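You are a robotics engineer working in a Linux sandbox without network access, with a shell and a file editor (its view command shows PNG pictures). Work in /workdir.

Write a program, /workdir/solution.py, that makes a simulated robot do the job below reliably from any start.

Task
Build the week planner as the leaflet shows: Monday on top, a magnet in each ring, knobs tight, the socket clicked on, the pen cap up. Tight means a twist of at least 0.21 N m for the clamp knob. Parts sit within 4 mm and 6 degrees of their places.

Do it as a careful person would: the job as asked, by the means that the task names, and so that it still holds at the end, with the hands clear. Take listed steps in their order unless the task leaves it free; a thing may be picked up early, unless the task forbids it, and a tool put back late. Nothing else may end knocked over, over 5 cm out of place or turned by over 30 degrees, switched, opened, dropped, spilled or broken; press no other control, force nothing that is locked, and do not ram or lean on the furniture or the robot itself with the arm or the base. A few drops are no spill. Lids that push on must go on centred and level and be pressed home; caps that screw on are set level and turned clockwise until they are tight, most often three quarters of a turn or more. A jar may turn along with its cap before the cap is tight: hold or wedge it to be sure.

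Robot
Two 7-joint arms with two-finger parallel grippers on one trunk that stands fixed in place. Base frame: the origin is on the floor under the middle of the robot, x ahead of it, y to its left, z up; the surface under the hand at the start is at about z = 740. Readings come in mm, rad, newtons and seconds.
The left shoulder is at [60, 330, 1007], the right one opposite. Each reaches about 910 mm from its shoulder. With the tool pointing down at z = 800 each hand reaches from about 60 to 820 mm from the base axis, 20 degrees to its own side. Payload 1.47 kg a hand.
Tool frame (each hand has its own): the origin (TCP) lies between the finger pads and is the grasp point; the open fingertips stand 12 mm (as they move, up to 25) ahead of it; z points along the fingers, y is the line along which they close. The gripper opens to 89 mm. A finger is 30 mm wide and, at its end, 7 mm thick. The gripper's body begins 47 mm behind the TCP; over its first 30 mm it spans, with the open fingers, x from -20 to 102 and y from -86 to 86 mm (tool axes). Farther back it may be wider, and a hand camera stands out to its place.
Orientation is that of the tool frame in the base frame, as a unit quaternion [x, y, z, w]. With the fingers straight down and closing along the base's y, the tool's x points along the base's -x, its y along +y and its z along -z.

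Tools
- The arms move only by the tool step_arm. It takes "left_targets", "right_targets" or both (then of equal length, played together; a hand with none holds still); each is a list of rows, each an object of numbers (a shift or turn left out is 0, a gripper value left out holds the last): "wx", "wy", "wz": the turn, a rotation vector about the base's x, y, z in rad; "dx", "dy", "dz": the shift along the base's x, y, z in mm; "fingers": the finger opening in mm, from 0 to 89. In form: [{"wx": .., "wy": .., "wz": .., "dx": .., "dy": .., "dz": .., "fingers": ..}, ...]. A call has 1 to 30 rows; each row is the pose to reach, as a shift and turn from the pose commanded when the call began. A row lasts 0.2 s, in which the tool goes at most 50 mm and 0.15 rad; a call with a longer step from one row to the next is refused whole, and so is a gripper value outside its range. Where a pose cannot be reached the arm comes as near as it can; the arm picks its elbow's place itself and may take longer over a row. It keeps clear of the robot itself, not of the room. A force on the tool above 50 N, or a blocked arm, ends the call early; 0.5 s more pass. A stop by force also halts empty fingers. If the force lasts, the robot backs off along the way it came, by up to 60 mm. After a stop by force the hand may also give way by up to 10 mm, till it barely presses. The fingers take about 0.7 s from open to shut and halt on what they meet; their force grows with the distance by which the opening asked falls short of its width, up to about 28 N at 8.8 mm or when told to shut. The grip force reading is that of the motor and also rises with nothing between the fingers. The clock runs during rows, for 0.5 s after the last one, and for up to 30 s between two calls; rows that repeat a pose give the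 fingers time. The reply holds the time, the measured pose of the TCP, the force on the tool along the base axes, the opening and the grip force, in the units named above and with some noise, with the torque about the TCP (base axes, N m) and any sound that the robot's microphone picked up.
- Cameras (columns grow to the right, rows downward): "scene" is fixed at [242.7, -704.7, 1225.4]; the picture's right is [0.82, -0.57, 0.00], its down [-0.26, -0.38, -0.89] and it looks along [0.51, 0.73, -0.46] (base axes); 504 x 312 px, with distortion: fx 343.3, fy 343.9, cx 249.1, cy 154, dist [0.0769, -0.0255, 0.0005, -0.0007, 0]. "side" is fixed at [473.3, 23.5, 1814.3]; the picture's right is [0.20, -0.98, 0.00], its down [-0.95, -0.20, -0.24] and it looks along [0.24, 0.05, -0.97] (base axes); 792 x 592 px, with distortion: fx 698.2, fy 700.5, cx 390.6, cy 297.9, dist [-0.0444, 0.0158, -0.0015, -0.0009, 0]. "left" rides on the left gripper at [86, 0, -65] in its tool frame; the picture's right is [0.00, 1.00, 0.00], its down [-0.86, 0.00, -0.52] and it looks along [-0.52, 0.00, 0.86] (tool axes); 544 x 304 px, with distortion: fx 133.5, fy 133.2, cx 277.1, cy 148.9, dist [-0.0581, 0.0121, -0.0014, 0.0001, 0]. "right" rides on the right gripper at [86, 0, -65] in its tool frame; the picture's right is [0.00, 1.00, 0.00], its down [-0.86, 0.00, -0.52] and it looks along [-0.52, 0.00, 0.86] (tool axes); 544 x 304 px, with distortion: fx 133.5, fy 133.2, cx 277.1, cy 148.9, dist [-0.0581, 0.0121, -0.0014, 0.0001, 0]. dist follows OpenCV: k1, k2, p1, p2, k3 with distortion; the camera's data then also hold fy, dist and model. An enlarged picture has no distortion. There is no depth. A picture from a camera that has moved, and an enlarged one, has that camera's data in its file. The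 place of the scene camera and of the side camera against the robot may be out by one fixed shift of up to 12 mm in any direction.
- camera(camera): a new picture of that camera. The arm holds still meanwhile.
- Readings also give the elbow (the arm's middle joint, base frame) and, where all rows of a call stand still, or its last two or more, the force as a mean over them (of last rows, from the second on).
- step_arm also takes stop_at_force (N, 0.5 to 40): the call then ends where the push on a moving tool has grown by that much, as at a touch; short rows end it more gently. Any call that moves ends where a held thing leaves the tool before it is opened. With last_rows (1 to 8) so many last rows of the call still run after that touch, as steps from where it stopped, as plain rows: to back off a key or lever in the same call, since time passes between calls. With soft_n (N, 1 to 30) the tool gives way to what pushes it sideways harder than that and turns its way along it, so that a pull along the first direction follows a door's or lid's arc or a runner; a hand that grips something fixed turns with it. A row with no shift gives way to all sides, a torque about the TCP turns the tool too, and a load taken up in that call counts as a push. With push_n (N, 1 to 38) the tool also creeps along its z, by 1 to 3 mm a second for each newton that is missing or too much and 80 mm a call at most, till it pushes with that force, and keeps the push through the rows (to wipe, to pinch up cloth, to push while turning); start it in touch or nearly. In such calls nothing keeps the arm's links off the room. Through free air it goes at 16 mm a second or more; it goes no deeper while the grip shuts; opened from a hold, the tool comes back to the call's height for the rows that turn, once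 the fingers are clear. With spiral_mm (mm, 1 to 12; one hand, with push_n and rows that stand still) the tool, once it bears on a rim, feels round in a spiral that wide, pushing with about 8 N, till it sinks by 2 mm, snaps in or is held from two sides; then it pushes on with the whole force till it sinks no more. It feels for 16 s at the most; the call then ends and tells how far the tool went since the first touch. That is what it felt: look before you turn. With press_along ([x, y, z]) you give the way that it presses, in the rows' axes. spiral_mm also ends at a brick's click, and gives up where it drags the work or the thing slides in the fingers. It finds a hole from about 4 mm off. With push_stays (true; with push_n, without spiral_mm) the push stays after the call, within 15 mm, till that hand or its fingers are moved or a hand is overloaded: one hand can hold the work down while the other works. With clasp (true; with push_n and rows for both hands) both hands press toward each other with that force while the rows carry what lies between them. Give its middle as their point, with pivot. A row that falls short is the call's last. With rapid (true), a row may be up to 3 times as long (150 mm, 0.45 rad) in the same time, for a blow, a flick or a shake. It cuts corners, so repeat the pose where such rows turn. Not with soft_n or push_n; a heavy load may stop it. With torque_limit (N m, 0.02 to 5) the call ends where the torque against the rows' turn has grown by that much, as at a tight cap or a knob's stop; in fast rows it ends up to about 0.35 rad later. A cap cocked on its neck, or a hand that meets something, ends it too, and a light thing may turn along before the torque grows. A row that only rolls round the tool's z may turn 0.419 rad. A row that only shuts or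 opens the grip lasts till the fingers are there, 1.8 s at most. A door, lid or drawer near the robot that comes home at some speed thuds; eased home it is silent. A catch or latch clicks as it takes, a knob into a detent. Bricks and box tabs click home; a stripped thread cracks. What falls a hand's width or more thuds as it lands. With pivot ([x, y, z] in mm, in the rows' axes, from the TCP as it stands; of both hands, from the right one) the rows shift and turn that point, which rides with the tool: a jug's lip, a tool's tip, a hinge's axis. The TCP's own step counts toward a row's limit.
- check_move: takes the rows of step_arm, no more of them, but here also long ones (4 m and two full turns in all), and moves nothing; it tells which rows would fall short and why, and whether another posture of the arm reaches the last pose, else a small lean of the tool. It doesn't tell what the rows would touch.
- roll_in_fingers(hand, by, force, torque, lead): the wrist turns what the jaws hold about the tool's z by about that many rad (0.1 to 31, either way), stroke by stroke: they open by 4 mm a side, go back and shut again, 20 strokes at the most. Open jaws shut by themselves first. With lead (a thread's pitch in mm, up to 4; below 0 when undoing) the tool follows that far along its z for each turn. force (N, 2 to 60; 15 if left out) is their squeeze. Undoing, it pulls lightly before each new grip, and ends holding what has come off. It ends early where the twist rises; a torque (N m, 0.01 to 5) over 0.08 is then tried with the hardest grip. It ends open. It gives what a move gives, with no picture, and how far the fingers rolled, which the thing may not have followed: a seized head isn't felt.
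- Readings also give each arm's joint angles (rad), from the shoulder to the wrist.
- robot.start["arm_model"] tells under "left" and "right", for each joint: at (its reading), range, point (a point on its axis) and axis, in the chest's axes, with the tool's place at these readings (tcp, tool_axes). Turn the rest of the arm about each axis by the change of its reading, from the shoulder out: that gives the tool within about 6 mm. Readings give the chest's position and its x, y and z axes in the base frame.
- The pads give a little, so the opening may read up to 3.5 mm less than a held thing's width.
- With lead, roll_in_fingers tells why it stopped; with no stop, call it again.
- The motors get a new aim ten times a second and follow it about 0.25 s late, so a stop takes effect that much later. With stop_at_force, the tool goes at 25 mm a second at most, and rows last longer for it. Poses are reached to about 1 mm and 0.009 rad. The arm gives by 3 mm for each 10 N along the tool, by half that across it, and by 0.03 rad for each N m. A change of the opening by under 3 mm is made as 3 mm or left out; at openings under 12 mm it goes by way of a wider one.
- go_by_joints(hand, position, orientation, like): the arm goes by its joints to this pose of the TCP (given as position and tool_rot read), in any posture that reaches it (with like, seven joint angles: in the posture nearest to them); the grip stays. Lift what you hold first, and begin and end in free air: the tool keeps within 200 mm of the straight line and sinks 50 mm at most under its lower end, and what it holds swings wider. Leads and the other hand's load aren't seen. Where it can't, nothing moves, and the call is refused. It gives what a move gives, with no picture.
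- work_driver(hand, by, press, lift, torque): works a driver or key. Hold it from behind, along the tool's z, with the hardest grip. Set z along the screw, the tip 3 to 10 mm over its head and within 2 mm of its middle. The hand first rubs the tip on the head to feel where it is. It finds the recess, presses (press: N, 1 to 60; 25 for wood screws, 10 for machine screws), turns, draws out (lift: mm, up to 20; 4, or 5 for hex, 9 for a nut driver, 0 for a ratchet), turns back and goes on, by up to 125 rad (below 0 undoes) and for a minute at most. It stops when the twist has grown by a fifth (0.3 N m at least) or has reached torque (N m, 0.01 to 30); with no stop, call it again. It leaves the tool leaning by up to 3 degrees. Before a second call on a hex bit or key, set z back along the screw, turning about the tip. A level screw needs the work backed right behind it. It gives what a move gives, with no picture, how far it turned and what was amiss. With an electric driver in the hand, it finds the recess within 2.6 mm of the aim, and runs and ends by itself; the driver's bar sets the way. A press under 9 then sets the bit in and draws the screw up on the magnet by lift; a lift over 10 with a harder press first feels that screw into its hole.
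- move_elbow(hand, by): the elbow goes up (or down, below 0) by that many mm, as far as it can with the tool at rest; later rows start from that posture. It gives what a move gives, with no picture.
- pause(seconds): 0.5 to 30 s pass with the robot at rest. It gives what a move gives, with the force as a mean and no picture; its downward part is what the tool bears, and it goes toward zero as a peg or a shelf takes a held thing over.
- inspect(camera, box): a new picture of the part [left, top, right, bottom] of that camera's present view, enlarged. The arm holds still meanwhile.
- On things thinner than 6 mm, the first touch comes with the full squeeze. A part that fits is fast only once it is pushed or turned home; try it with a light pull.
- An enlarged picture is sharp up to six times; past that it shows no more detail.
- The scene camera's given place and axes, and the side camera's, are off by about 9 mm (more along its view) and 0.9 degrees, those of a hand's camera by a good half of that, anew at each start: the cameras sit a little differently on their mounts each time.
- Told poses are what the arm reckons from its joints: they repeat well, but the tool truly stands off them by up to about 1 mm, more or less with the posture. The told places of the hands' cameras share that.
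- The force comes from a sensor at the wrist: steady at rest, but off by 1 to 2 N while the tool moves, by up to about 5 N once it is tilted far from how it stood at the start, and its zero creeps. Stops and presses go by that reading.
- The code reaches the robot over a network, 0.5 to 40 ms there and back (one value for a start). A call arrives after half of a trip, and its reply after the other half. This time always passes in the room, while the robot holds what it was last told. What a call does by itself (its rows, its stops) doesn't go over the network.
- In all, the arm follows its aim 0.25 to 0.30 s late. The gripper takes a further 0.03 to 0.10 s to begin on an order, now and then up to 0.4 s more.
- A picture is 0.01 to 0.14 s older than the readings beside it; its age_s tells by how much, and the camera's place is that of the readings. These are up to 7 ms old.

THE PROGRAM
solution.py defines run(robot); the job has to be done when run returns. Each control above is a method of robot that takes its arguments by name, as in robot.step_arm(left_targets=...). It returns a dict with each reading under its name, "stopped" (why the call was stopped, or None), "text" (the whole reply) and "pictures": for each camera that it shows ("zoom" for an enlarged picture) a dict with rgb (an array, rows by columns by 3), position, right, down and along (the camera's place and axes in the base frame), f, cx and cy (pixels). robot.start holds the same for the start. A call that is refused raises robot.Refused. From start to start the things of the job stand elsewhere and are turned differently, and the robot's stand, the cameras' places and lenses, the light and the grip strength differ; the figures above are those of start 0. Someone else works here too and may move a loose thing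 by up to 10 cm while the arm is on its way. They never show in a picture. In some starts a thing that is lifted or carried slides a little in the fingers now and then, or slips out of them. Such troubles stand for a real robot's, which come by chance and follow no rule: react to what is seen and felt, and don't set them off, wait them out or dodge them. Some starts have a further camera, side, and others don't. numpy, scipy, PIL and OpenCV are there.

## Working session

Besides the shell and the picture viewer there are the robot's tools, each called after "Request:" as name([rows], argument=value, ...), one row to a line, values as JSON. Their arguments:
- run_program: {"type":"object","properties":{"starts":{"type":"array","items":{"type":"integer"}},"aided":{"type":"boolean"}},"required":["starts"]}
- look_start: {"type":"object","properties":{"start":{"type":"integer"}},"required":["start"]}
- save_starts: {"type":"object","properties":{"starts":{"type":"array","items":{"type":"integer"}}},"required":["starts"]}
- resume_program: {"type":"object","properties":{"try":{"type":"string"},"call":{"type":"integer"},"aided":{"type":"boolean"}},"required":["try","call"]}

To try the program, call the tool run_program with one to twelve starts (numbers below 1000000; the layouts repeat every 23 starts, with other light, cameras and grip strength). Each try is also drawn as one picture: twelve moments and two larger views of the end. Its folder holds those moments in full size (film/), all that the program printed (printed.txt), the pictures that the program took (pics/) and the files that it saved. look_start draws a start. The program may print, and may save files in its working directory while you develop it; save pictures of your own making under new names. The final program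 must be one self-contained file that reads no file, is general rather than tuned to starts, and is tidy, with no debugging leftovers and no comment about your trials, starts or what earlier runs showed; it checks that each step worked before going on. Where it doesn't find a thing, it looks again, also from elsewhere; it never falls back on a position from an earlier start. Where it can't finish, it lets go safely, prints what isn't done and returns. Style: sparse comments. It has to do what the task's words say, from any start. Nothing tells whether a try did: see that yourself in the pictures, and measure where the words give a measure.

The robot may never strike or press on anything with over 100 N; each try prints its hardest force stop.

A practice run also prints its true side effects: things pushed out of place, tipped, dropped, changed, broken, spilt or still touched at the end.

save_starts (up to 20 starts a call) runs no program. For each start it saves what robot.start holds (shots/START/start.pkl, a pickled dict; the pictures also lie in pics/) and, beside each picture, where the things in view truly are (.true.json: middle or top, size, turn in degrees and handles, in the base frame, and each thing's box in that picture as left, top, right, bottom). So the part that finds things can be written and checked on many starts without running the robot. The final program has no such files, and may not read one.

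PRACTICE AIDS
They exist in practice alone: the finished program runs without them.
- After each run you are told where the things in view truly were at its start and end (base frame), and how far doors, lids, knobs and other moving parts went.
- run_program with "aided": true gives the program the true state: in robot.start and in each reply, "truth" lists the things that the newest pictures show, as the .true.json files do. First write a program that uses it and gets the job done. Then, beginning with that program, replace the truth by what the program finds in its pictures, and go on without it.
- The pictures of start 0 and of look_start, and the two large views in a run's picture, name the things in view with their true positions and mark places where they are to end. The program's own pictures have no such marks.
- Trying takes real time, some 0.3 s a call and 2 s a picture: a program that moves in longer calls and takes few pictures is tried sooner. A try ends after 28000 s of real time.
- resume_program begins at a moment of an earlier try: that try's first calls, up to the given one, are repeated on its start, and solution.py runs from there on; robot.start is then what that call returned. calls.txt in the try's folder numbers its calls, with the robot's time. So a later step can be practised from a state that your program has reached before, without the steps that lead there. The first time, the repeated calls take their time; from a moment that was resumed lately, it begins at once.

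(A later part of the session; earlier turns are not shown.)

```bash
cd /workdir && cat src/a_geometry.py src/b_arm.py
```

```text
"""Builds the week planner with two arms, guided by the hand cameras and the wrist force sensors."""
import itertools

import cv2
import numpy as np
from scipy.ndimage import maximum_filter1d
from scipy.spatial.transform import Rotation

TABLE = 740.0
MARGIN = 22.0
JOINT_WEIGHTS = np.array([1, 1, 0.8, 0.8, 0.55, 0.6, 0.35])

# ---------------------------------------------------------------- geometry

X, Y, Z = np.eye(3)


def unit(v):
    return v / np.maximum(np.linalg.norm(v, axis=-1, keepdims=True), 1e-9)


def turn(vector):
    return cv2.Rodrigues(np.asarray(vector, float))[0]


def turn_vector(R):
    return Rotation.from_matrix(R).as_rotvec()


def about(axis, degrees):
    return turn(np.asarray(axis, float) * np.radians(degrees))


def frame(position=(0, 0, 0), R=np.eye(3)):
    T = np.eye(4)
    T[:3, :3], T[:3, 3] = R, position
    return T


def inverse(T):
    return frame(-T[:3, :3].T @ T[:3, 3], T[:3, :3].T)


def placed(T, points):
    return np.asarray(points, float) @ T[:3, :3].T + T[:3, 3]


def shifted(T, offset):
    return frame(T[:3, 3] + offset, T[:3, :3])


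def turned(T, R, pivot):
    return frame(pivot + R @ (T[:3, 3] - pivot), R @ T[:3, :3])


def gap(A, B):
    """Distance in mm and angle in degrees between two poses."""
    cosine = np.clip((np.sum(A[:3, :3] * B[:3, :3]) - 1) / 2, -1, 1)
    return np.linalg.norm(A[:3, 3] - B[:3, 3]), np.degrees(np.arccos(cosine))


def heading(v):
    return np.degrees(np.arctan2(v[1], v[0]))


def tool_axes(yaw, pitch):
    """Fingers down and the camera toward yaw, then the fingers raised toward yaw by pitch."""
    return about(Z, yaw) @ about(Y, -pitch) @ np.diag([1.0, -1, -1])


class Shape:
    """Convex solids, and sample points on the edges that a camera can see of them."""

    def __init__(self, spacing=2.0):
        self.spacing, self.rows, self.solids, self.hulls = spacing, [], [], []

    def line(self, a, b, n1, n2, smooth=False):
        a, b = np.asarray(a, float), np.asarray(b, float)
        length = np.linalg.norm(b - a)
        count = max(1, int(length / self.spacing))
        for s in (np.arange(count) + 0.5) / count:
            self.rows.append(np.r_[a + s * (b - a), (b - a) / length, n1, n2, smooth])
        return self

    def loop(self, points, normal):
        for a, b in zip(points, np.roll(points, -1, 0)):
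            self.line(a, b, normal, normal)
        return self

    def solid(self, low, high, smooth=False, rims=(True, True)):
        sides = unit(np.cross(np.roll(low, -1, 0) - low, high - low))
        up = unit(np.cross(low[1] - low[0], low[2] - low[1]))
        for i in range(len(low)):
            self.line(low[i], high[i], sides[i - 1], sides[i], smooth)
            for ring, cap, shown in zip((low, high), (-up, up), rims):
                self.line(ring[i - 1], ring[i], sides[i - 1], cap, not shown)
        normals = np.vstack([sides, -up, up])
        self.solids.append((normals, np.sum(normals * np.vstack([low, low[0], high[0]]), 1)))
        self.hulls.append(np.vstack([low, high]))
        return self

    def box(self, x, y, z):
        return self.solid(rectangle(x, y, z[0]), rectangle(x, y, z[1]))

    def cone(self, r, z, centre=(0, 0), rims=(True, True)):
        return self.solid(circle(r[0], z[0], centre), circle(r[1], z[1], centre), True, rims)

    def include(self, other, T):
        R = T[:3, :3]
        self.rows += [np.r_[placed(T, row[:3]), (row[3:12].reshape(3, 3) @ R.T).ravel(), row[12]] for row in other.rows]
        self.solids += [(normals @ R.T, offsets + normals @ R.T @ T[:3, 3]) for normals, offsets in other.solids]
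        self.hulls += [placed(T, hull) for hull in other.hulls]

    def done(self):
        rows = np.array(self.rows)
        self.points, self.tangents, self.n1, self.n2 = np.split(rows[:, :12], 4, 1)
        self.smooth = rows[:, 12] > 0
        self.corners = np.vstack(self.hulls or [self.points])
        self.low, self.high = self.corners.min(0), self.corners.max(0)
        self.middle = (self.low + self.high) / 2
        self.boxes = Boxes.spanning([np.c_[hull.min(0), hull.max(0)] for hull in self.hulls])
        return self


def rectangle(x, y, z):
    return np.array([(x[0], y[0], z), (x[1], y[0], z), (x[1], y[1], z), (x[0], y[1], z)], float)


def circle(radius, z, centre=(0, 0), count=32):
    a = np.arange(count) * 2 * np.pi / count
    return np.c_[centre[0] + radius * np.cos(a), centre[1] + radius * np.sin(a), np.full(count, z)]


def hidden(points, eye, solids, margin):
    """Which points have one of the convex solids, grown by margin, between them and the eye."""
    result = np.zeros(len(points), bool)
    for normals, offsets in solids:
        room, rate = offsets + margin - points @ normals.T, (eye - points) @ normals.T
        t = room / np.where(np.abs(rate) < 1e-9, 1e-9, rate)
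        enter, leave = np.where(rate <= -1e-9, t, 0).max(1), np.where(rate > -1e-9, t, 1).min(1)
        result |= np.maximum(enter, 0) < np.minimum(leave, 1)
    return result


class Boxes:
    """Oriented boxes: centres, axes as columns, half sizes."""

    def __init__(self, centres, axes, halves):
        self.centres, self.axes, self.halves = centres, axes, halves

    @staticmethod
    def spanning(limits):
        limits = np.array(limits, float).reshape(-1, 3, 2)
        return Boxes(limits.mean(2), np.tile(np.eye(3), (len(limits), 1, 1)), np.ptp(limits, axis=2) / 2)

    @staticmethod
    def join(groups):
        groups = [Boxes.spanning([])] + list(groups)
        return Boxes(*(np.concatenate([getattr(g, k) for g in groups]) for k in ('centres', 'axes', 'halves')))

    def at(self, T):
        return Boxes(placed(T, self.centres), T[:3, :3] @ self.axes, self.halves)

    def only(self, chosen):
        return Boxes(self.centres[chosen], self.axes[chosen], self.halves[chosen])

    def local(self, points):
        return (points[None] - self.centres[:, None]) @ self.axes

    def distances(self, points):
        """From each box (rows) to each point (columns)."""
        return np.linalg.norm(np.maximum(np.abs(self.local(points)) - self.halves[:, None], 0), axis=2)

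    def clearance(self, other, enough=30.0):
        """Smallest gap between the two sets by separating axes; below zero where they overlap."""
        near = other.distances(self.centres) - np.linalg.norm(self.halves, axis=1) < enough
        j, i = np.nonzero(near)
        if not len(i):
            return enough
        A, B = self.axes[i].transpose(0, 2, 1), other.axes[j].transpose(0, 2, 1)
        axes = unit(np.concatenate([A, B, np.cross(A[:, :, None], B[:, None]).reshape(-1, 9, 3)], 1))
        apart = np.abs(axes @ (self.centres[i] - other.centres[j])[..., None])
        extent = (np.abs(axes @ self.axes[i]) @ self.halves[i][..., None]
                  + np.abs(axes @ other.axes[j]) @ other.halves[j][..., None])
        gaps = np.where(np.abs(axes).sum(2) > 0.5, (apart - extent)[..., 0], -np.inf)
        return min(enough, gaps.max(1).min())

    def hide(self, points, eye, margin):
        start, size = self.local(points), self.halves[:, None] + margin
        ray = self.local(eye[None]) - start
        ray = np.where(np.abs(ray) < 1e-9, 1e-9, ray)
        a, b = (-size - start) / ray, (size - start) / ray
        return (np.maximum(np.minimum(a, b).max(2), 0) < np.minimum(np.maximum(a, b).min(2), 1)).any(0)


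# ---------------------------------------------------------------- the arms

class Trouble(Exception):
    """A step did not go as planned."""


def finger_advance(opening):
    return np.sqrt(55 ** 2 - (opening / 2 - 9) ** 2) - 42.04


def fingertip(opening):
    return 11.5 + finger_advance(opening)


def gripper_boxes(opening):
    a, tip = opening / 2, fingertip(opening)
    finger = np.array([[(-16, 16), (a, a + 7), (tip - 42, tip)],
                       [(-8.5, 8.5), (a + 7, a + 14.5), (tip - 45, tip - 8)],
                       [(-14.5, 14.5), (min(a + 3, 14), a + 18), (-47, min(tip - 38, -36 if a > 25 else 0))],
                       [(-7, 7), (a + 14, a + 32), (-60, tip - 42)],
                       [(-7, 7), (a + 14, 57 + 0.34 * opening), (-85, tip - 54)]])
    body = [[(-24, 24), (-53, 53), (-80, -45)], [(-36, 36), (-53, 53), (-150, -80)],
            [(-59, -30), (-25, 25), (-120, -78)], [(70, 111), (-16, 16), (-100, -58)],
            [(36, 80), (-7, 7), (-125, -85)]]
    return Boxes.spanning(np.concatenate([finger, finger * [[1], [-1], [1]], body]))


def finger_outline(opening):
    """Edges of the two fingers that the hand's own camera sees against the table."""
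    lines = [((15.91, 6.9, -2 if opening > 70 else 1), (15.91, 6.9, 7.5), X, Y),
             ((15.18, 2.6, 10.21), (15.18, 6.2, 10.21), X, Z), ((-10, 0, 10.54), (10, 0, 10.54), -Y, Z),
             ((-14.53, 0, -25), (-14.53, 0, 6), -Y, -X)]
    if opening < 70:
        lines.append(((8.07, 13.79, -18), (8.07, 13.79, -4), X, Y))
    if opening < 30:
        lines.append(((5.51, 9, 2.82), (5.51, 12, 2.82), X, Z))
    shape, offset = Shape(1.0), np.array([0, opening / 2, finger_advance(opening)])
    for (a, b, n1, n2), mirror in itertools.product(lines, ([1, 1, 1], [1, -1, 1])):
        shape.line((a + offset) * mirror, (b + offset) * mirror, n1 * mirror, n2 * mirror)
    return shape.done()


def spin(axis, angles):
    """Rotation matrices about one axis, for an array of angles."""
    K, angles = np.cross(np.eye(3), axis), np.asarray(angles)[..., None, None]
    return np.eye(3) + np.sin(angles) * K + (1 - np.cos(angles)) * (K @ K)


class Chain:
    """Kinematics of one arm, kept as it stands with all joints at zero."""

    def __init__(self, model, chest):
        self.points, self.axes = placed(chest, model['point']), unit(np.array(model['axis'])) @ chest[:3, :3].T
        self.tool = chest @ frame(model['tcp'], Rotation.from_matrix(np.array(model['tool_axes']).T).as_matrix())
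        self.tool, self.points, self.axes = (v[0] for v in self.forward(-np.array(model['at']))[:3])
        self.limits = np.array(model['range']) + [0.1, -0.1]
        self.limits[3, 0], self.limits[5] = 0.72, np.clip(self.limits[5], -1.45, 2.3)
        shoulder, elbow, wrist = self.points[[1, 3, 5]]
        flange = placed(self.tool, [0, 0, -150])
        self.balls = [(2, (shoulder + elbow) / 2, 70), (3, elbow, 70), (3, wrist - [-30, 0, 260], 65),
                      (4, wrist - [0, 0, 170], 62), (4, wrist - [0, 0, 85], 68), (4, wrist, 72),
                      (5, flange - [0, 0, 95], 62), (5, flange - [0, 0, 35], 50)]

    def forward(self, q):
        """For rows of joint angles: tool poses, joint points, joint axes and the links' motions."""
        q = np.atleast_2d(q)
        G, links = np.tile(np.eye(4), (len(q), 1, 1)), []
        for point, axis, angles in zip(self.points, self.axes, q.T):
            step = np.tile(np.eye(4), (len(q), 1, 1))
            step[:, :3, :3] = spin(axis, angles)
            step[:, :3, 3] = point - step[:, :3, :3] @ point
            G = G @ step
            links.append(G)
        links = np.stack(links, 1)
        points = np.einsum('njab,jb->nja', links[..., :3, :3], self.points) + links[..., :3, 3]
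        return G @ self.tool, points, np.einsum('njab,jb->nja', links[..., :3, :3], self.axes), links

    def jacobians(self, q):
        T, points, axes, _ = self.forward(q)
        return T, np.concatenate([np.cross(axes, T[:, None, :3, 3] - points) / 300, axes], 2).transpose(0, 2, 1)

    def agility(self, q):
        return np.linalg.svd(self.jacobians(q)[1], compute_uv=False)[:, -1]

    def spheres(self, links):
        centres = [links[:, i, :3, :3] @ centre + links[:, i, :3, 3] for i, centre, _ in self.balls]
        return np.stack(centres, 1), np.array([radius for _, _, radius in self.balls])

    def postures(self, T):
        """All postures that give this tool pose, in closed form over a range of the last joint."""
        signs = np.sign(self.axes @ (Y + Z))
        shoulder, elbow, wrist = self.points[[1, 3, 5]]
        last = np.linspace(*self.limits[6], 120)
        G = T @ inverse(self.tool)
        R6 = G[:3, :3] @ spin(self.axes[6], -last)
        span = placed(G, self.points[6]) + R6 @ (wrist - self.points[6]) - shoulder
        upper, fore = elbow - shoulder, wrist - elbow
        a, b = np.linalg.norm(upper), np.linalg.norm(fore)
        bend = (np.sum(span ** 2, 1) - a * a - b * b) / (2 * a * b)
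        q4 = np.arccos(np.clip(bend, -1, 1)) + np.arctan2(upper[0], upper[2]) - np.arctan2(fore[0], fore[2])
        R4 = spin(Y, q4)
        u, u0, hinge = unit(span), unit(upper + R4 @ fore), R6[:, :, 1]
        lead, tilt = np.sum(R4[:, :, 2] * u0, 1), np.sum(hinge * u, 1)
        m0, e = unit(R4[:, :, 2] - lead[:, None] * u0), unit(hinge - tilt[:, None] * u)
        swivel = -lead * tilt / np.sqrt(np.maximum((1 - lead ** 2) * (1 - tilt ** 2), 1e-12))
        found = []
        for side, fold in itertools.product((1, -1), repeat=2):
            m = swivel[:, None] * e + side * np.sqrt(np.maximum(1 - swivel ** 2, 0))[:, None] * np.cross(u, e)
            R3 = np.stack([u, m, np.cross(u, m)], 2) @ np.stack([u0, m0, np.cross(u0, m0)], 1)
            M = (R3 @ R4).transpose(0, 2, 1) @ R6
            q = np.c_[np.arctan2(fold * R3[:, 1, 2], fold * R3[:, 0, 2]), fold * np.arccos(np.clip(R3[:, 2, 2], -1, 1)),
                      np.arctan2(fold * R3[:, 2, 1], -fold * R3[:, 2, 0]), q4, np.arctan2(-M[:, 0, 1], M[:, 1, 1]),
                      np.arctan2(-M[:, 2, 0], M[:, 2, 2]), last * signs[6]] * signs
            q[:, 5] = (q[:, 5] + 2) % (2 * np.pi) - 2
            found.append(q[(np.abs(bend) < 1) & (np.abs(swivel) < 1) & (self.margins(q) > 0)])
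        return np.vstack(found)

    def margins(self, q):
        return np.minimum(q - self.limits[:, 0], self.limits[:, 1] - q).min(-1)

    def follow(self, q, poses):
        """Where rows of postures get to when the tool runs through the poses; and whether they manage."""
        q, good, trail = np.array(q), np.ones(len(q), bool), []
        for goal in poses:
            for _ in range(3):
                T, J = self.jacobians(q)
                error = np.c_[(goal[:3, 3] - T[:, :3, 3]) / 300,
                              turn_vector(goal[:3, :3] @ T[:, :3, :3].transpose(0, 2, 1))]
                Jt = J.transpose(0, 2, 1)
                q = q + (Jt @ np.linalg.solve(J @ Jt + 2e-4 * np.eye(6), error[..., None]))[..., 0]
            good &= (np.linalg.norm(error, axis=1) < 0.004) & (self.margins(q) > -0.03)
            trail.append(q)
        return np.stack(trail, 1), good

    def discomfort(self, q):
        elbow = self.forward(q)[1][:, 3] - self.points[1]
        inward = -elbow[:, 1] * np.sign(self.points[1, 1])
        return (0.25 / (self.agility(q) + 0.01) + 0.15 / (self.margins(q).clip(0) + 0.08)
                + (np.maximum(120 - elbow[:, 2], 0) / 120) ** 2 + (np.maximum(inward - 60, 0) / 110) ** 2
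                + 0.3 * np.maximum(np.abs(q[:, 0]) - 1.2, 0) + 0.3 * np.maximum(np.abs(q[:, 2]) - 1.5, 0))


def between(A, B, step=25.0, degrees=6.0):
    """Evenly spaced poses on the straight way from A, ending with B."""
    shift, twist = B[:3, 3] - A[:3, 3], turn_vector(B[:3, :3] @ A[:3, :3].T)
    count = int(np.ceil(max(np.linalg.norm(shift) / step, np.degrees(np.linalg.norm(twist)) / degrees, 1e-6)))
    return [frame(A[:3, 3] + s * shift, turn(s * twist) @ A[:3, :3]) for s in np.arange(1, count + 1) / count]
```

```bash
cd /workdir && cat src/c_vision.py src/d_kit.py
```

```text
# ---------------------------------------------------------------- pictures

# Hue and its tolerance in degrees, then the ranges of saturation and of brightness against the table's.
COLOURS = {
    'red': (0, 14, 0.45, 2, 0.35, 3), 'orange': (29, 10, 0.38, 2, 0.6, 3), 'yellow': (53, 9, 0.36, 2, 0.6, 3),
    'green': (113, 22, 0.235, 0.65, 0.7, 3), 'teal': (176, 13, 0.40, 2, 0.3, 3), 'blue': (208, 14, 0.22, 0.75, 0.8, 3),
    'navy': (220, 20, 0.19, 0.8, 0.12, 1.1), 'purple': (274, 18, 0.35, 2, 0.35, 3), 'pink': (341, 14, 0.18, 0.55, 0.6, 3),
    'wood': (38, 24, 0.08, 0.32, 0.5, 1.8), 'table': (123, 38, 0.05, 0.26, 0.3, 1.9),
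    'dark': (None, 0, -1, 0.3, -1, 0.92), 'light': (None, 0, -1, 0.15, 0.8, 9), 'grey': (None, 0, -1, 0.3, -1, 9),
}
TABLE_COLOUR = np.array([0.87, 1.0, 0.88])


def colour_match(image, colour, shade=1.0):
    image = image.astype(np.float32)
    hue, saturation, value = np.moveaxis(cv2.cvtColor(image, cv2.COLOR_RGB2HSV), -1, 0)
    centre, tolerance, pale, vivid, dim, bright = COLOURS[colour]
    if centre is None:
        slack = (0.022 + 0.016 * value - image[..., 1] + np.maximum(image[..., 0], image[..., 2])) / 0.025
    else:
        slack = (tolerance - np.abs((hue - centre + 180) % 360 - 180)) / 6
    slack = np.min([slack, (vivid - saturation) / 0.05, (saturation - pale) / 0.05,
                    (value - dim * shade) / 0.12, (bright - value) / 0.12], 0)
    return np.clip(slack + 0.5, 0, 1).astype(np.float32)


class View:
    """An undistorted picture, with the camera's pose and the boxes that stand in its way."""

    def __init__(self, picture, pose, white):
        self.rgb, self.pose, self.white, self.blockers = picture['rgb'], pose, white, Boxes.join([])
        self.f, self.centre = picture['f'], np.array([picture['cx'], picture['cy']])
        self.size = np.array(self.rgb.shape[1::-1])
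        self.image = cv2.GaussianBlur(self.rgb.astype(np.float32), (0, 0), 0.6)
        self.tones, self.shade = {}, 1.0

    @property
    def eye(self):
        return self.pose[:3, 3]

    def project(self, points):
        local = (points - self.eye) @ self.pose[:3, :3]
        return local[..., :2] / np.maximum(local[..., 2:], 1e-3) * self.f + self.centre

    def rays(self, pixels):
        flat = (np.asarray(pixels, float) - self.centre) / self.f
        return np.concatenate([flat, np.ones_like(flat[..., :1])], -1) @ self.pose[:3, :3].T

    def on_level(self, pixels, z):
        rays = self.rays(pixels)
        return self.eye + rays * (z - self.eye[2]) / np.minimum(rays[..., 2:], -1e-3)

    def inside(self, pixels, border=3):
        return np.all((pixels >= border) & (pixels < self.size - border), -1)

    def sees(self, points):
        return self.inside(self.project(points)) & ~self.blockers.hide(points, self.eye, 0.3)

    def block(self, boxes):
        self.blockers = boxes.only(boxes.distances(self.eye[None])[:, 0] > 25)
        return self

    def values(self, image, points):
        return sample(image, self.project(points)[None])[0]

    def tone(self, colour):
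        """How well each pixel matches the named colour, from 0 to 1."""
        if colour not in self.tones:
            self.tones[colour] = colour_match(self.image / self.white, colour, self.shade)
        return self.tones[colour]


def sample(image, pixels):
    pixels = pixels.astype(np.float32)
    return cv2.remap(image, pixels[..., 0], pixels[..., 1], cv2.INTER_LINEAR, borderMode=cv2.BORDER_REPLICATE)


class Trace:
    """The edges that a view should show of a shape, and the edges that it does show across them."""

    def __init__(self, shape, T, view, colour, axes, pivot, sigma, reach=None):
        eye = placed(inverse(T), view.eye)
        sight = unit(eye - shape.points)
        a, b = np.sum(sight * shape.n1, 1), np.sum(sight * shape.n2, 1)
        outline = (a > 0) != (b > 0)
        points = placed(T, shape.points)
        index = np.nonzero(np.where(shape.smooth, outline, np.maximum(a, b) > 0.03))[0]
        index = index[view.sees(points[index])]
        index = index[~hidden(shape.points[index], eye, shape.solids, -0.25)]
        index = index[::1 + len(index) // 600]
        self.count = len(index)
        if not self.count:
            return
        points, R = points[index], T[:3, :3]
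        self.pixels = pixels = view.project(points)
        along = view.project(points + 0.1 * shape.tangents[index] @ R.T) - pixels
        self.weight = np.minimum(np.linalg.norm(along, axis=1) * 10 * shape.spacing / 2.5, 1)
        along = unit(along)
        across = np.c_[-along[:, 1], along[:, 0]]
        outward = view.project(points + 0.1 * (shape.n1 + shape.n2)[index] @ R.T) - pixels
        across *= np.where(np.sum(outward * across, 1) < 0, -1, 1)[:, None]
        motions = [np.broadcast_to(axis, points.shape) for axis in axes.T]
        motions += [np.cross(axis, points - pivot) * np.pi / 180 for axis in axes.T]
        rates = [np.sum((view.project(points + 0.01 * m) - pixels) * across, 1) * 100 for m in motions]
        self.rates = np.stack(rates + [outline[index] * view.f / ((points - view.eye) @ view.pose[:3, 2])], 1)
        if reach is None:
            reach = np.clip(3 * np.percentile(np.linalg.norm(self.rates * sigma, axis=1), 90), 4, 60)
        self.reach = reach = int(np.ceil(reach))
        steps = np.arange(-reach - 1, reach + 1.1, 0.5)
        grid = pixels[:, None] + steps[:, None] * across[:, None]
        profile = sum(sample(view.image, grid + k * along[:, None]) for k in (-1.5, 0, 1.5)) / 3
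        faint = 0.03 * np.linalg.norm(profile[:, 2:-2], axis=2) + 2.5
        slope = np.linalg.norm(profile[:, 2:] - profile[:, :-2], axis=2)
        left, middle, right = slope[:, :-2], slope[:, 1:-1], slope[:, 2:]
        self.offsets = steps[2:-2] + 0.25 * (left - right) / np.minimum(left - 2 * middle + right, -1e-6)
        self.peaks = ((middle >= left) & (middle > right)) * middle ** 2 / (middle ** 2 + faint ** 2)
        if colour:
            grid, doubt = grid[:, 2:-2], 0.25 if colour == 'light' else 0.5
            inner, outer = (sample(view.tone(colour), grid + k * across[:, None]) for k in (-2, 2))
            self.peaks *= np.where(outline[index, None], (0.15 + 0.85 * inner) * (1 - doubt * outer),
                                   0.15 + 0.55 * np.maximum(inner, outer))

    def votes(self, moves, slack):
        spread = maximum_filter1d(self.peaks, 1 + 4 * int(slack), axis=1)
        spread = cv2.blur(spread, (1 + 2 * int(slack), 1)) * (self.weight * self.stake)[:, None]
        column = np.clip(np.rint((moves @ self.rates.T + self.reach) * 2), 0, 4 * self.reach).astype(int)
        return spread[np.arange(self.count), column].sum(1)

    def match(self, move, slack):
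        error = self.offsets - (self.rates @ move)[:, None]
        strength = self.peaks / (1 + (error / slack) ** 2) ** 2
        rows, best = np.arange(self.count), strength.argmax(1)
        return self.offsets[rows, best], strength[rows, best] * self.weight


class Fit:
    """The pose near a guess at which a shape's edges lie on the edges in the views.

    shots pairs the shape with each view. sigma tells how far the guess may be out: along the axes in mm,
    then about them in degrees. A seventh unknown lets the whole outline look a little fat or thin.
    """

    def __init__(self, shots, guess, sigma, colour=None, axes=np.eye(3), pivot=None):
        self.sigma = sigma = np.maximum(np.r_[sigma, 0.2], 1e-3)
        self.pose, self.score, self.count, self.spread = guess, 0.0, 0, sigma
        pivot = placed(guess, shots[0][0].middle) if pivot is None else pivot
        total = np.zeros(7)
        for reach, slacks in ((None, (2, 1.5, 1)), (5, (2, 1, 0.7)), (3, (0.7, 0.5, 0.5))):
            traces = [Trace(shape, self.pose, view, colour, axes, pivot, sigma, reach) for shape, view in shots]
            self.traces = traces = [trace for trace in traces if trace.count]
            self.count = sum(trace.weight.sum() for trace in traces)
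            if self.count < 4:
                self.score = 0.0
                return
            self.share_out()
            starts = self.search() if reach is None else [np.zeros(7)]
            move = max((self.descend(start, total, slacks) for start in starts), key=lambda r: r[0])[1]
            self.pose = shifted(turned(self.pose, turn(axes @ np.radians(move[3:6])), pivot), axes @ move[:3])
            pivot, total = pivot + axes @ move[:3], np.r_[(total + move)[:6], 0]
        self.score = sum(trace.match(move, 1.5)[1] @ trace.stake for trace in traces) / self.count

    def share_out(self):
        """Gives more say to edges that alone fix a direction, such as the ends of a long part."""
        H = np.diag(self.sigma ** -2.0) + sum(t.rates.T @ (t.rates * t.weight[:, None]) for t in self.traces)
        levers = [np.sum(t.rates @ np.linalg.inv(H) * t.rates, 1) for t in self.traces]
        mean = sum(lever @ t.weight for lever, t in zip(levers, self.traces)) / self.count
        for lever, trace in zip(levers, self.traces):
            trace.stake = 0.5 + 0.5 * lever / mean

    def search(self):
        random = np.random.default_rng(0)
        moves = np.vstack([np.zeros(7), random.normal(size=(1500, 7)) * self.sigma * 1.2])
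        slack = max(1, max(trace.reach for trace in self.traces) // 10)
        for scale in (0.3, 0.12, 0):
            votes = sum(trace.votes(moves, slack) for trace in self.traces) / self.count
            best = moves[np.argsort(0.003 * np.sum((moves / self.sigma) ** 2, 1) - votes)[:12]]
            moves = np.vstack([best, np.repeat(best, 50, 0) + random.normal(size=(600, 7)) * self.sigma * scale])
            slack = max(1, slack // 2)
        return np.vstack([best[:3], np.zeros(7)])

    def descend(self, move, total, slacks):
        for slack in np.repeat(slacks, 2):
            H, g, support = np.diag(self.sigma ** -2.0), -total / self.sigma ** 2, 0
            for trace in self.traces:
                offsets, weights = trace.match(move, slack)
                H = H + 2 * trace.rates.T @ (trace.rates * weights[:, None])
                g = g + 2 * trace.rates.T @ (weights * offsets)
                support += weights @ trace.stake
            move = np.linalg.solve(H, g)
        self.spread = np.sqrt(np.diag(np.linalg.inv(H)))
        return support / self.count - 0.003 * np.sum(((total + move) / self.sigma) ** 2), move


# ---------------------------------------------------------------- the kit

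DAYS = {'Friday': 'orange', 'Thursday': 'pink', 'Wednesday': 'blue', 'Tuesday': 'green', 'Monday': 'yellow'}
RIDGE_Y, RIDGE_TOP, PLATE_TOP, HOLE_X, STUD_X = 20.0, 40.0, 16.0, 115.0, 119.5
POST_FOOT, POST_BODY, POST_LENGTH, STRIP_HEIGHT = 6.0, 187.0, 221.0, 30.0
POCKET, SOCKET_STUD, RACK_FLOOR = (-59.6, -30.7), (112.0, -35.0), 4.0


class Hold:
    """A way to pinch a part: the tool's pose in the part's frame, and the width between the pads.

    A loose part may also be met with the tool leaning, as the closing fingers then turn it into line.
    """

    def __init__(self, tool, width, cost, leans=()):
        self.tool, self.width, self.cost, self.leans = tool, width, cost, leans


class Kind:
    """What a sort of part looks like, how it can lie on the table and how it can be held."""

    def __init__(self, shape, colour, ups, round_=False, rolls=2, symmetry=1, shiny=False):
        self.shape, self.colour, self.round, self.shiny = shape.done(), colour, round_, shiny
        self.holds, self.marks, self.ups = [], [], [unit(np.array(up, float)) for up in ups]
        self.long = long = Z if round_ else np.eye(3)[np.argmax(shape.high - shape.low)]
        self.slender = (shape.high - shape.low) @ long > 5 * np.median(shape.high - shape.low)
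        across = X if long[2] else Z
        self.lookalikes = [turned(np.eye(4), about(across, flip) @ about(long, roll), shape.middle)
                           for roll in np.arange(0, 360, 360 / rolls) for flip in (0, 180)]
        self.spins = [frame(R=about(Z, angle)) for angle in np.arange(0, 360, 360 / (24 if round_ else symmetry))]
        cloud = np.random.default_rng(0).uniform(shape.low, shape.high, (400, 3))
        self.inner = cloud[np.any([(cloud @ n.T < d - 1).all(1) for n, d in shape.solids], 0)][:80]

    def pinch(self, axis, width, points, toward, spread, depths, cost=0.0, leans=()):
        """Adds holds that close along the axis, the fingers pointing within spread degrees of toward."""
        opened = gripper_boxes(min(width + 7, 89))
        for angle, sign, (k, depth) in itertools.product(range(-spread, min(spread + 1, 180), 15), (1, -1),
                                                         enumerate(depths)):
            z = about(axis, angle) @ toward
            R = np.c_[np.cross(sign * axis, z), sign * axis, z]
            for point in np.array(points, float):
                tool = frame(point + z * (depth - fingertip(width)), R)
                if opened.at(tool).clearance(self.shape.boxes) > 0.4:
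                    askew = abs((angle + 45) % 90 - 45) / 90
                    lever = np.linalg.norm(point - self.shape.middle) / 70
                    leaning = [turned(tool, about(self.long, s * lean), point) for lean in leans for s in (1, -1)]
                    self.holds.append(Hold(tool, width, cost + 0.5 * k + askew + lever ** 2, leaning))
        return self

    def mark(self, x, y, z, normal, look, expected=1.0):
        """Adds a patch that shows a colour, or print, and so tells lookalike poses apart."""
        points = np.random.default_rng(0).uniform(*np.transpose([x, y, z]), (60, 3))
        self.marks.append((points[points[:, 0].argsort()], normal, look, expected))
        return self

    def resting(self, up, x=0.0, y=0.0, yaw=0.0):
        """The pose on the table with this side up and, at yaw 0, the longest side along x."""
        along = np.eye(3)[np.argmax((self.shape.high - self.shape.low) * (np.abs(up) < 0.5))]
        side = unit(np.cross(up, Z if self.round and abs(up[2]) < 0.5 else along))
        R = about(Z, yaw) @ np.array([np.cross(side, up), side, up])
        middle = R @ self.shape.middle
        return frame((x - middle[0], y - middle[1], TABLE - np.min(self.shape.corners @ up)), R)

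    def mismatch(self, T, views):
        """How badly the marks in sight agree with this pose, and how many of them are in sight."""
        errors = []
        for (points, normal, look, expected), view in itertools.product(self.marks, views):
            points = placed(T, points)
            sight = unit(view.eye - points[0])
            if self.round:
                points = points + self.shape.high[0] * unit(sight - T[:3, 2] * (sight @ T[:3, 2]))
            seen = view.sees(points)
            if seen.mean() > 0.7 and (normal is None or sight @ T[:3, :3] @ normal > 0.25):
                if look == 'print':
                    light = view.values(view.image, points[seen]).sum(1)
                    value = np.clip((np.abs(np.diff(light)).mean() / (light.mean() + 20) - 0.04) / 0.08, 0, 1)
                else:
                    value = view.values(view.tone(look), points[seen]).mean()
                errors.append(abs(value - expected))
        return np.mean(errors) if errors else 0.3, len(errors)

    def slid(self, T, view):
        """The pose, shifted along a long part's length, at which its colour ends where the part does."""
        low, high = np.sort(self.shape.hulls[0] @ self.long)[[0, -1]]
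        section = self.inner - np.outer(self.inner @ self.long, self.long)
        depth = np.outer(np.linspace(0, 14, len(section)), self.long)
        within = np.vstack([section + low * self.long + depth, section + high * self.long - depth])
        beyond = np.vstack([section + low * self.long - depth, section + high * self.long + depth])

        def contrast(shift):
            pose = T @ frame(shift * self.long)
            bare = beyond[~hidden(beyond, placed(inverse(pose), view.eye), self.shape.solids[:1], 0)]
            tones = [(view.values(view.tone(self.colour), p) - 0.5) @ view.sees(p) if len(p) else 0
                     for p in (placed(pose, within), placed(pose, bare))]
            return tones[0] - tones[1] - 0.15 * abs(shift) - 12 * (shift != 0)

        return T @ frame(max(range(-60, 61, 2), key=contrast) * self.long)

    def fill(self, T, views):
        """The share of the part's outline that has its colour."""
        points = placed(T, self.inner)
        tones = np.concatenate([view.values(view.tone(self.colour), points)[view.sees(points)] for view in views])
        return tones.mean() if len(tones) > 5 else 0.0


def base_kind():
    shape = Shape(3).box((-135, 135), (-60, 1), (1.9, 15)).box((-135, 135), (39, 60), (1.9, 15))
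    shape.box((-135, 135), (1, 39), (1.9, 39.2)).cone((7, 7), (15, 23.4), SOCKET_STUD, (False, True))
    for x in (-HOLE_X, HOLE_X):
        shape.loop(rectangle((x - 11.2, x + 11.2), (RIDGE_Y - 11.2, RIDGE_Y + 11.2), 38.2), Z)
    shape.loop(rectangle((POCKET[0] - 36.6, POCKET[0] + 36.6), (POCKET[1] - 17.6, POCKET[1] + 17.6), 15), Z)
    kind = Kind(shape, 'dark', [Z], rolls=1)
    kind.lookalikes = [np.eye(4), frame(R=about(Z, 180))]
    shape.corners[shape.corners[:, 2] < 2, 2] = 0
    return kind.pinch(Y, 38, [(x, RIDGE_Y, 28) for x in (-30, 0, 30)], -Z, 45, (7, 3, -1), 0, (10, 20))


def post_kind():
    shape = Shape().box((-10.9, 10.9), (-10.9, 10.9), (0, POST_BODY))
    shape.cone((3.7, 3.7), (POST_BODY, POST_LENGTH - 0.4), (HOLE_X - STUD_X, 0), (False, True))
    for y in (-3.7, 3.7):
        shape.line((10.9, y, 0), (10.9, y, POST_BODY), X, X)
        for z, normal in ((0, -Z), (POST_BODY, Z)):
            shape.line((10.9, y, z), (2.5, y, z), normal, normal)
    kind = Kind(shape, 'light', [Y], rolls=4, shiny=True)
    kind.mark((-5.5, -3.5), (-1, 1), (194, 215), None, 'grey')
    kind.mark((3, 7), (-1, 1), (196, 215), None, 'grey', 0).mark((-7, 7), (-7, 7), (5, 25), None, 'grey')
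    for axis in (X, Y):
        kind.pinch(axis, 22, [(0, 0, z) for z in (85, 110, 135)], np.cross(axis, Z), 180, (7, 2))
        kind.pinch(axis, 22, [(0, 0, 170)], -Z, 30, (6,))
    return kind


def strip_kind(colour):
    kind = Kind(Shape(3).box((-111.6, 111.6), (-3, 3), (0.3, 29.6)), colour, [Z, Y])
    for x, normal in itertools.product((-1, 1), (-Y, Y)):
        kind.mark(sorted((97 * x, 78 * x)), 3 * normal[[1, 1]], (9, 21), normal, 'print', x < 0 and normal[1] < 0)
    kind.pinch(Y, 6, [(x, 0, 24) for x in range(-90, 91, 15)], -Z, 30, (8, 3), 0, (15, 30))
    for face in (Y, -Y):
        kind.pinch(Z, 30, [(x, 0, 15) for x in (-100, -85, -60, -35, 35, 60, 85, 100)], face, 15, (1.4, 0), 1.0, (3, 6))
    return kind


def rail_kind():
    shape = Shape(3).box((-135, 135), (-10.9, 10.9), (0.3, 19.6))
    for x, (z, normal) in itertools.product((-STUD_X, STUD_X), ((0.3, -Z), (19.6, Z))):
        shape.loop(circle(6.1, z, (x, 0), 16), normal)
    kind = Kind(shape, 'navy', [Z], rolls=4, symmetry=2)
    for side in (-1, 1):
        kind.mark((-70, 70), (11 * side,) * 2, (6, 14), side * Y, 'print')
        kind.mark((-70, 70), (-4, 4), (10 + 10 * side,) * 2, side * Z, 'print', 0)
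    points = [(x, 0, 10) for x in (-60, -30, 0, 30, 60)]
    return kind.pinch(Y, 22, points, -Z, 45, (6, 1, -4)).pinch(Z, 20, points, Y, 180, (7,), 1.5)


def knob_kind():
    shape = Shape(1.5).cone((15, 15), (0.3, 12.6)).loop(circle(5.25, 12.6), Z).loop(circle(5.25, 0.3), -Z)
    return Kind(shape, 'dark', [Z, X], True, 1).pinch(Y, 30, [(0, 0, 6.5)], -Z, 180, (3.5, -2, -6))


def magnet_kind():
    shape = Shape(1.5).cone((11, 11), (0, 3.4))
    for radii, heights in (((11, 6.9), (3.4, 6)), ((6.9, 6.9), (6, 16.7)), ((6.9, 8), (16.7, 18.6))):
        shape.cone(radii, heights, rims=(False, False))
    shape.cone((8, 8), (18.6, 22.6), rims=(False, True))
    return Kind(shape, 'red', [Z, (1, 0, 0.16)], True, 1).pinch(Y, 16, [(0, 0, 20)], -Z, 105, (11, 7, 4))


def eraser_kind():
    shape = Shape().box((-35, 35), (-16.7, 16.7), (0.3, 4)).box((-35, 35), (-16.7, 16.7), (4, 25.5))
    kind = Kind(shape, 'light', [Z, Y], symmetry=2).mark((-25, 25), (-10, 10), (26, 26), Z, 'light')
    kind.mark((-25, 25), (-10, 10), (0, 0), -Z, 'light', 0)
    for side in (-1, 1):
        kind.mark((-25, 25), (17 * side,) * 2, (0.5, 3), side * Y, 'light', 0)
    kind.pinch(X, 70, [(0, 0, 17)], -Z, 180, (8, 3, -3))
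    return kind.pinch(Y, 33, [(0, 0, 15)], -Z, 180, (9, 3, -3)).pinch(Z, 26, [(0, 0, 13)], Y, 180, (9, 3))


def socket_kind():
    shape = Shape(1.5).cone((12.9, 12.9), (0.2, 47.8)).loop(circle(8.7, 47.8), Z).loop(circle(7, 0.2), -Z)
    return Kind(shape, 'teal', [Z, X], True, 1).pinch(Y, 26, [(0, 0, 34)], -Z, 180, (10, 5))


def pen_kind():
    shape = Shape().cone((7.75, 7.75), (0.5, 133.3)).cone((7.75, 7.75), (94, 100))
    kind = Kind(shape, 'purple', [X], True, 1).mark((-2, 2), (-2, 2), (96, 98), None, 'purple', 0)
    return kind.pinch(Y, 16, [(0, 0, z) for z in (67, 82)], -Z, 180, (4, 1))
```

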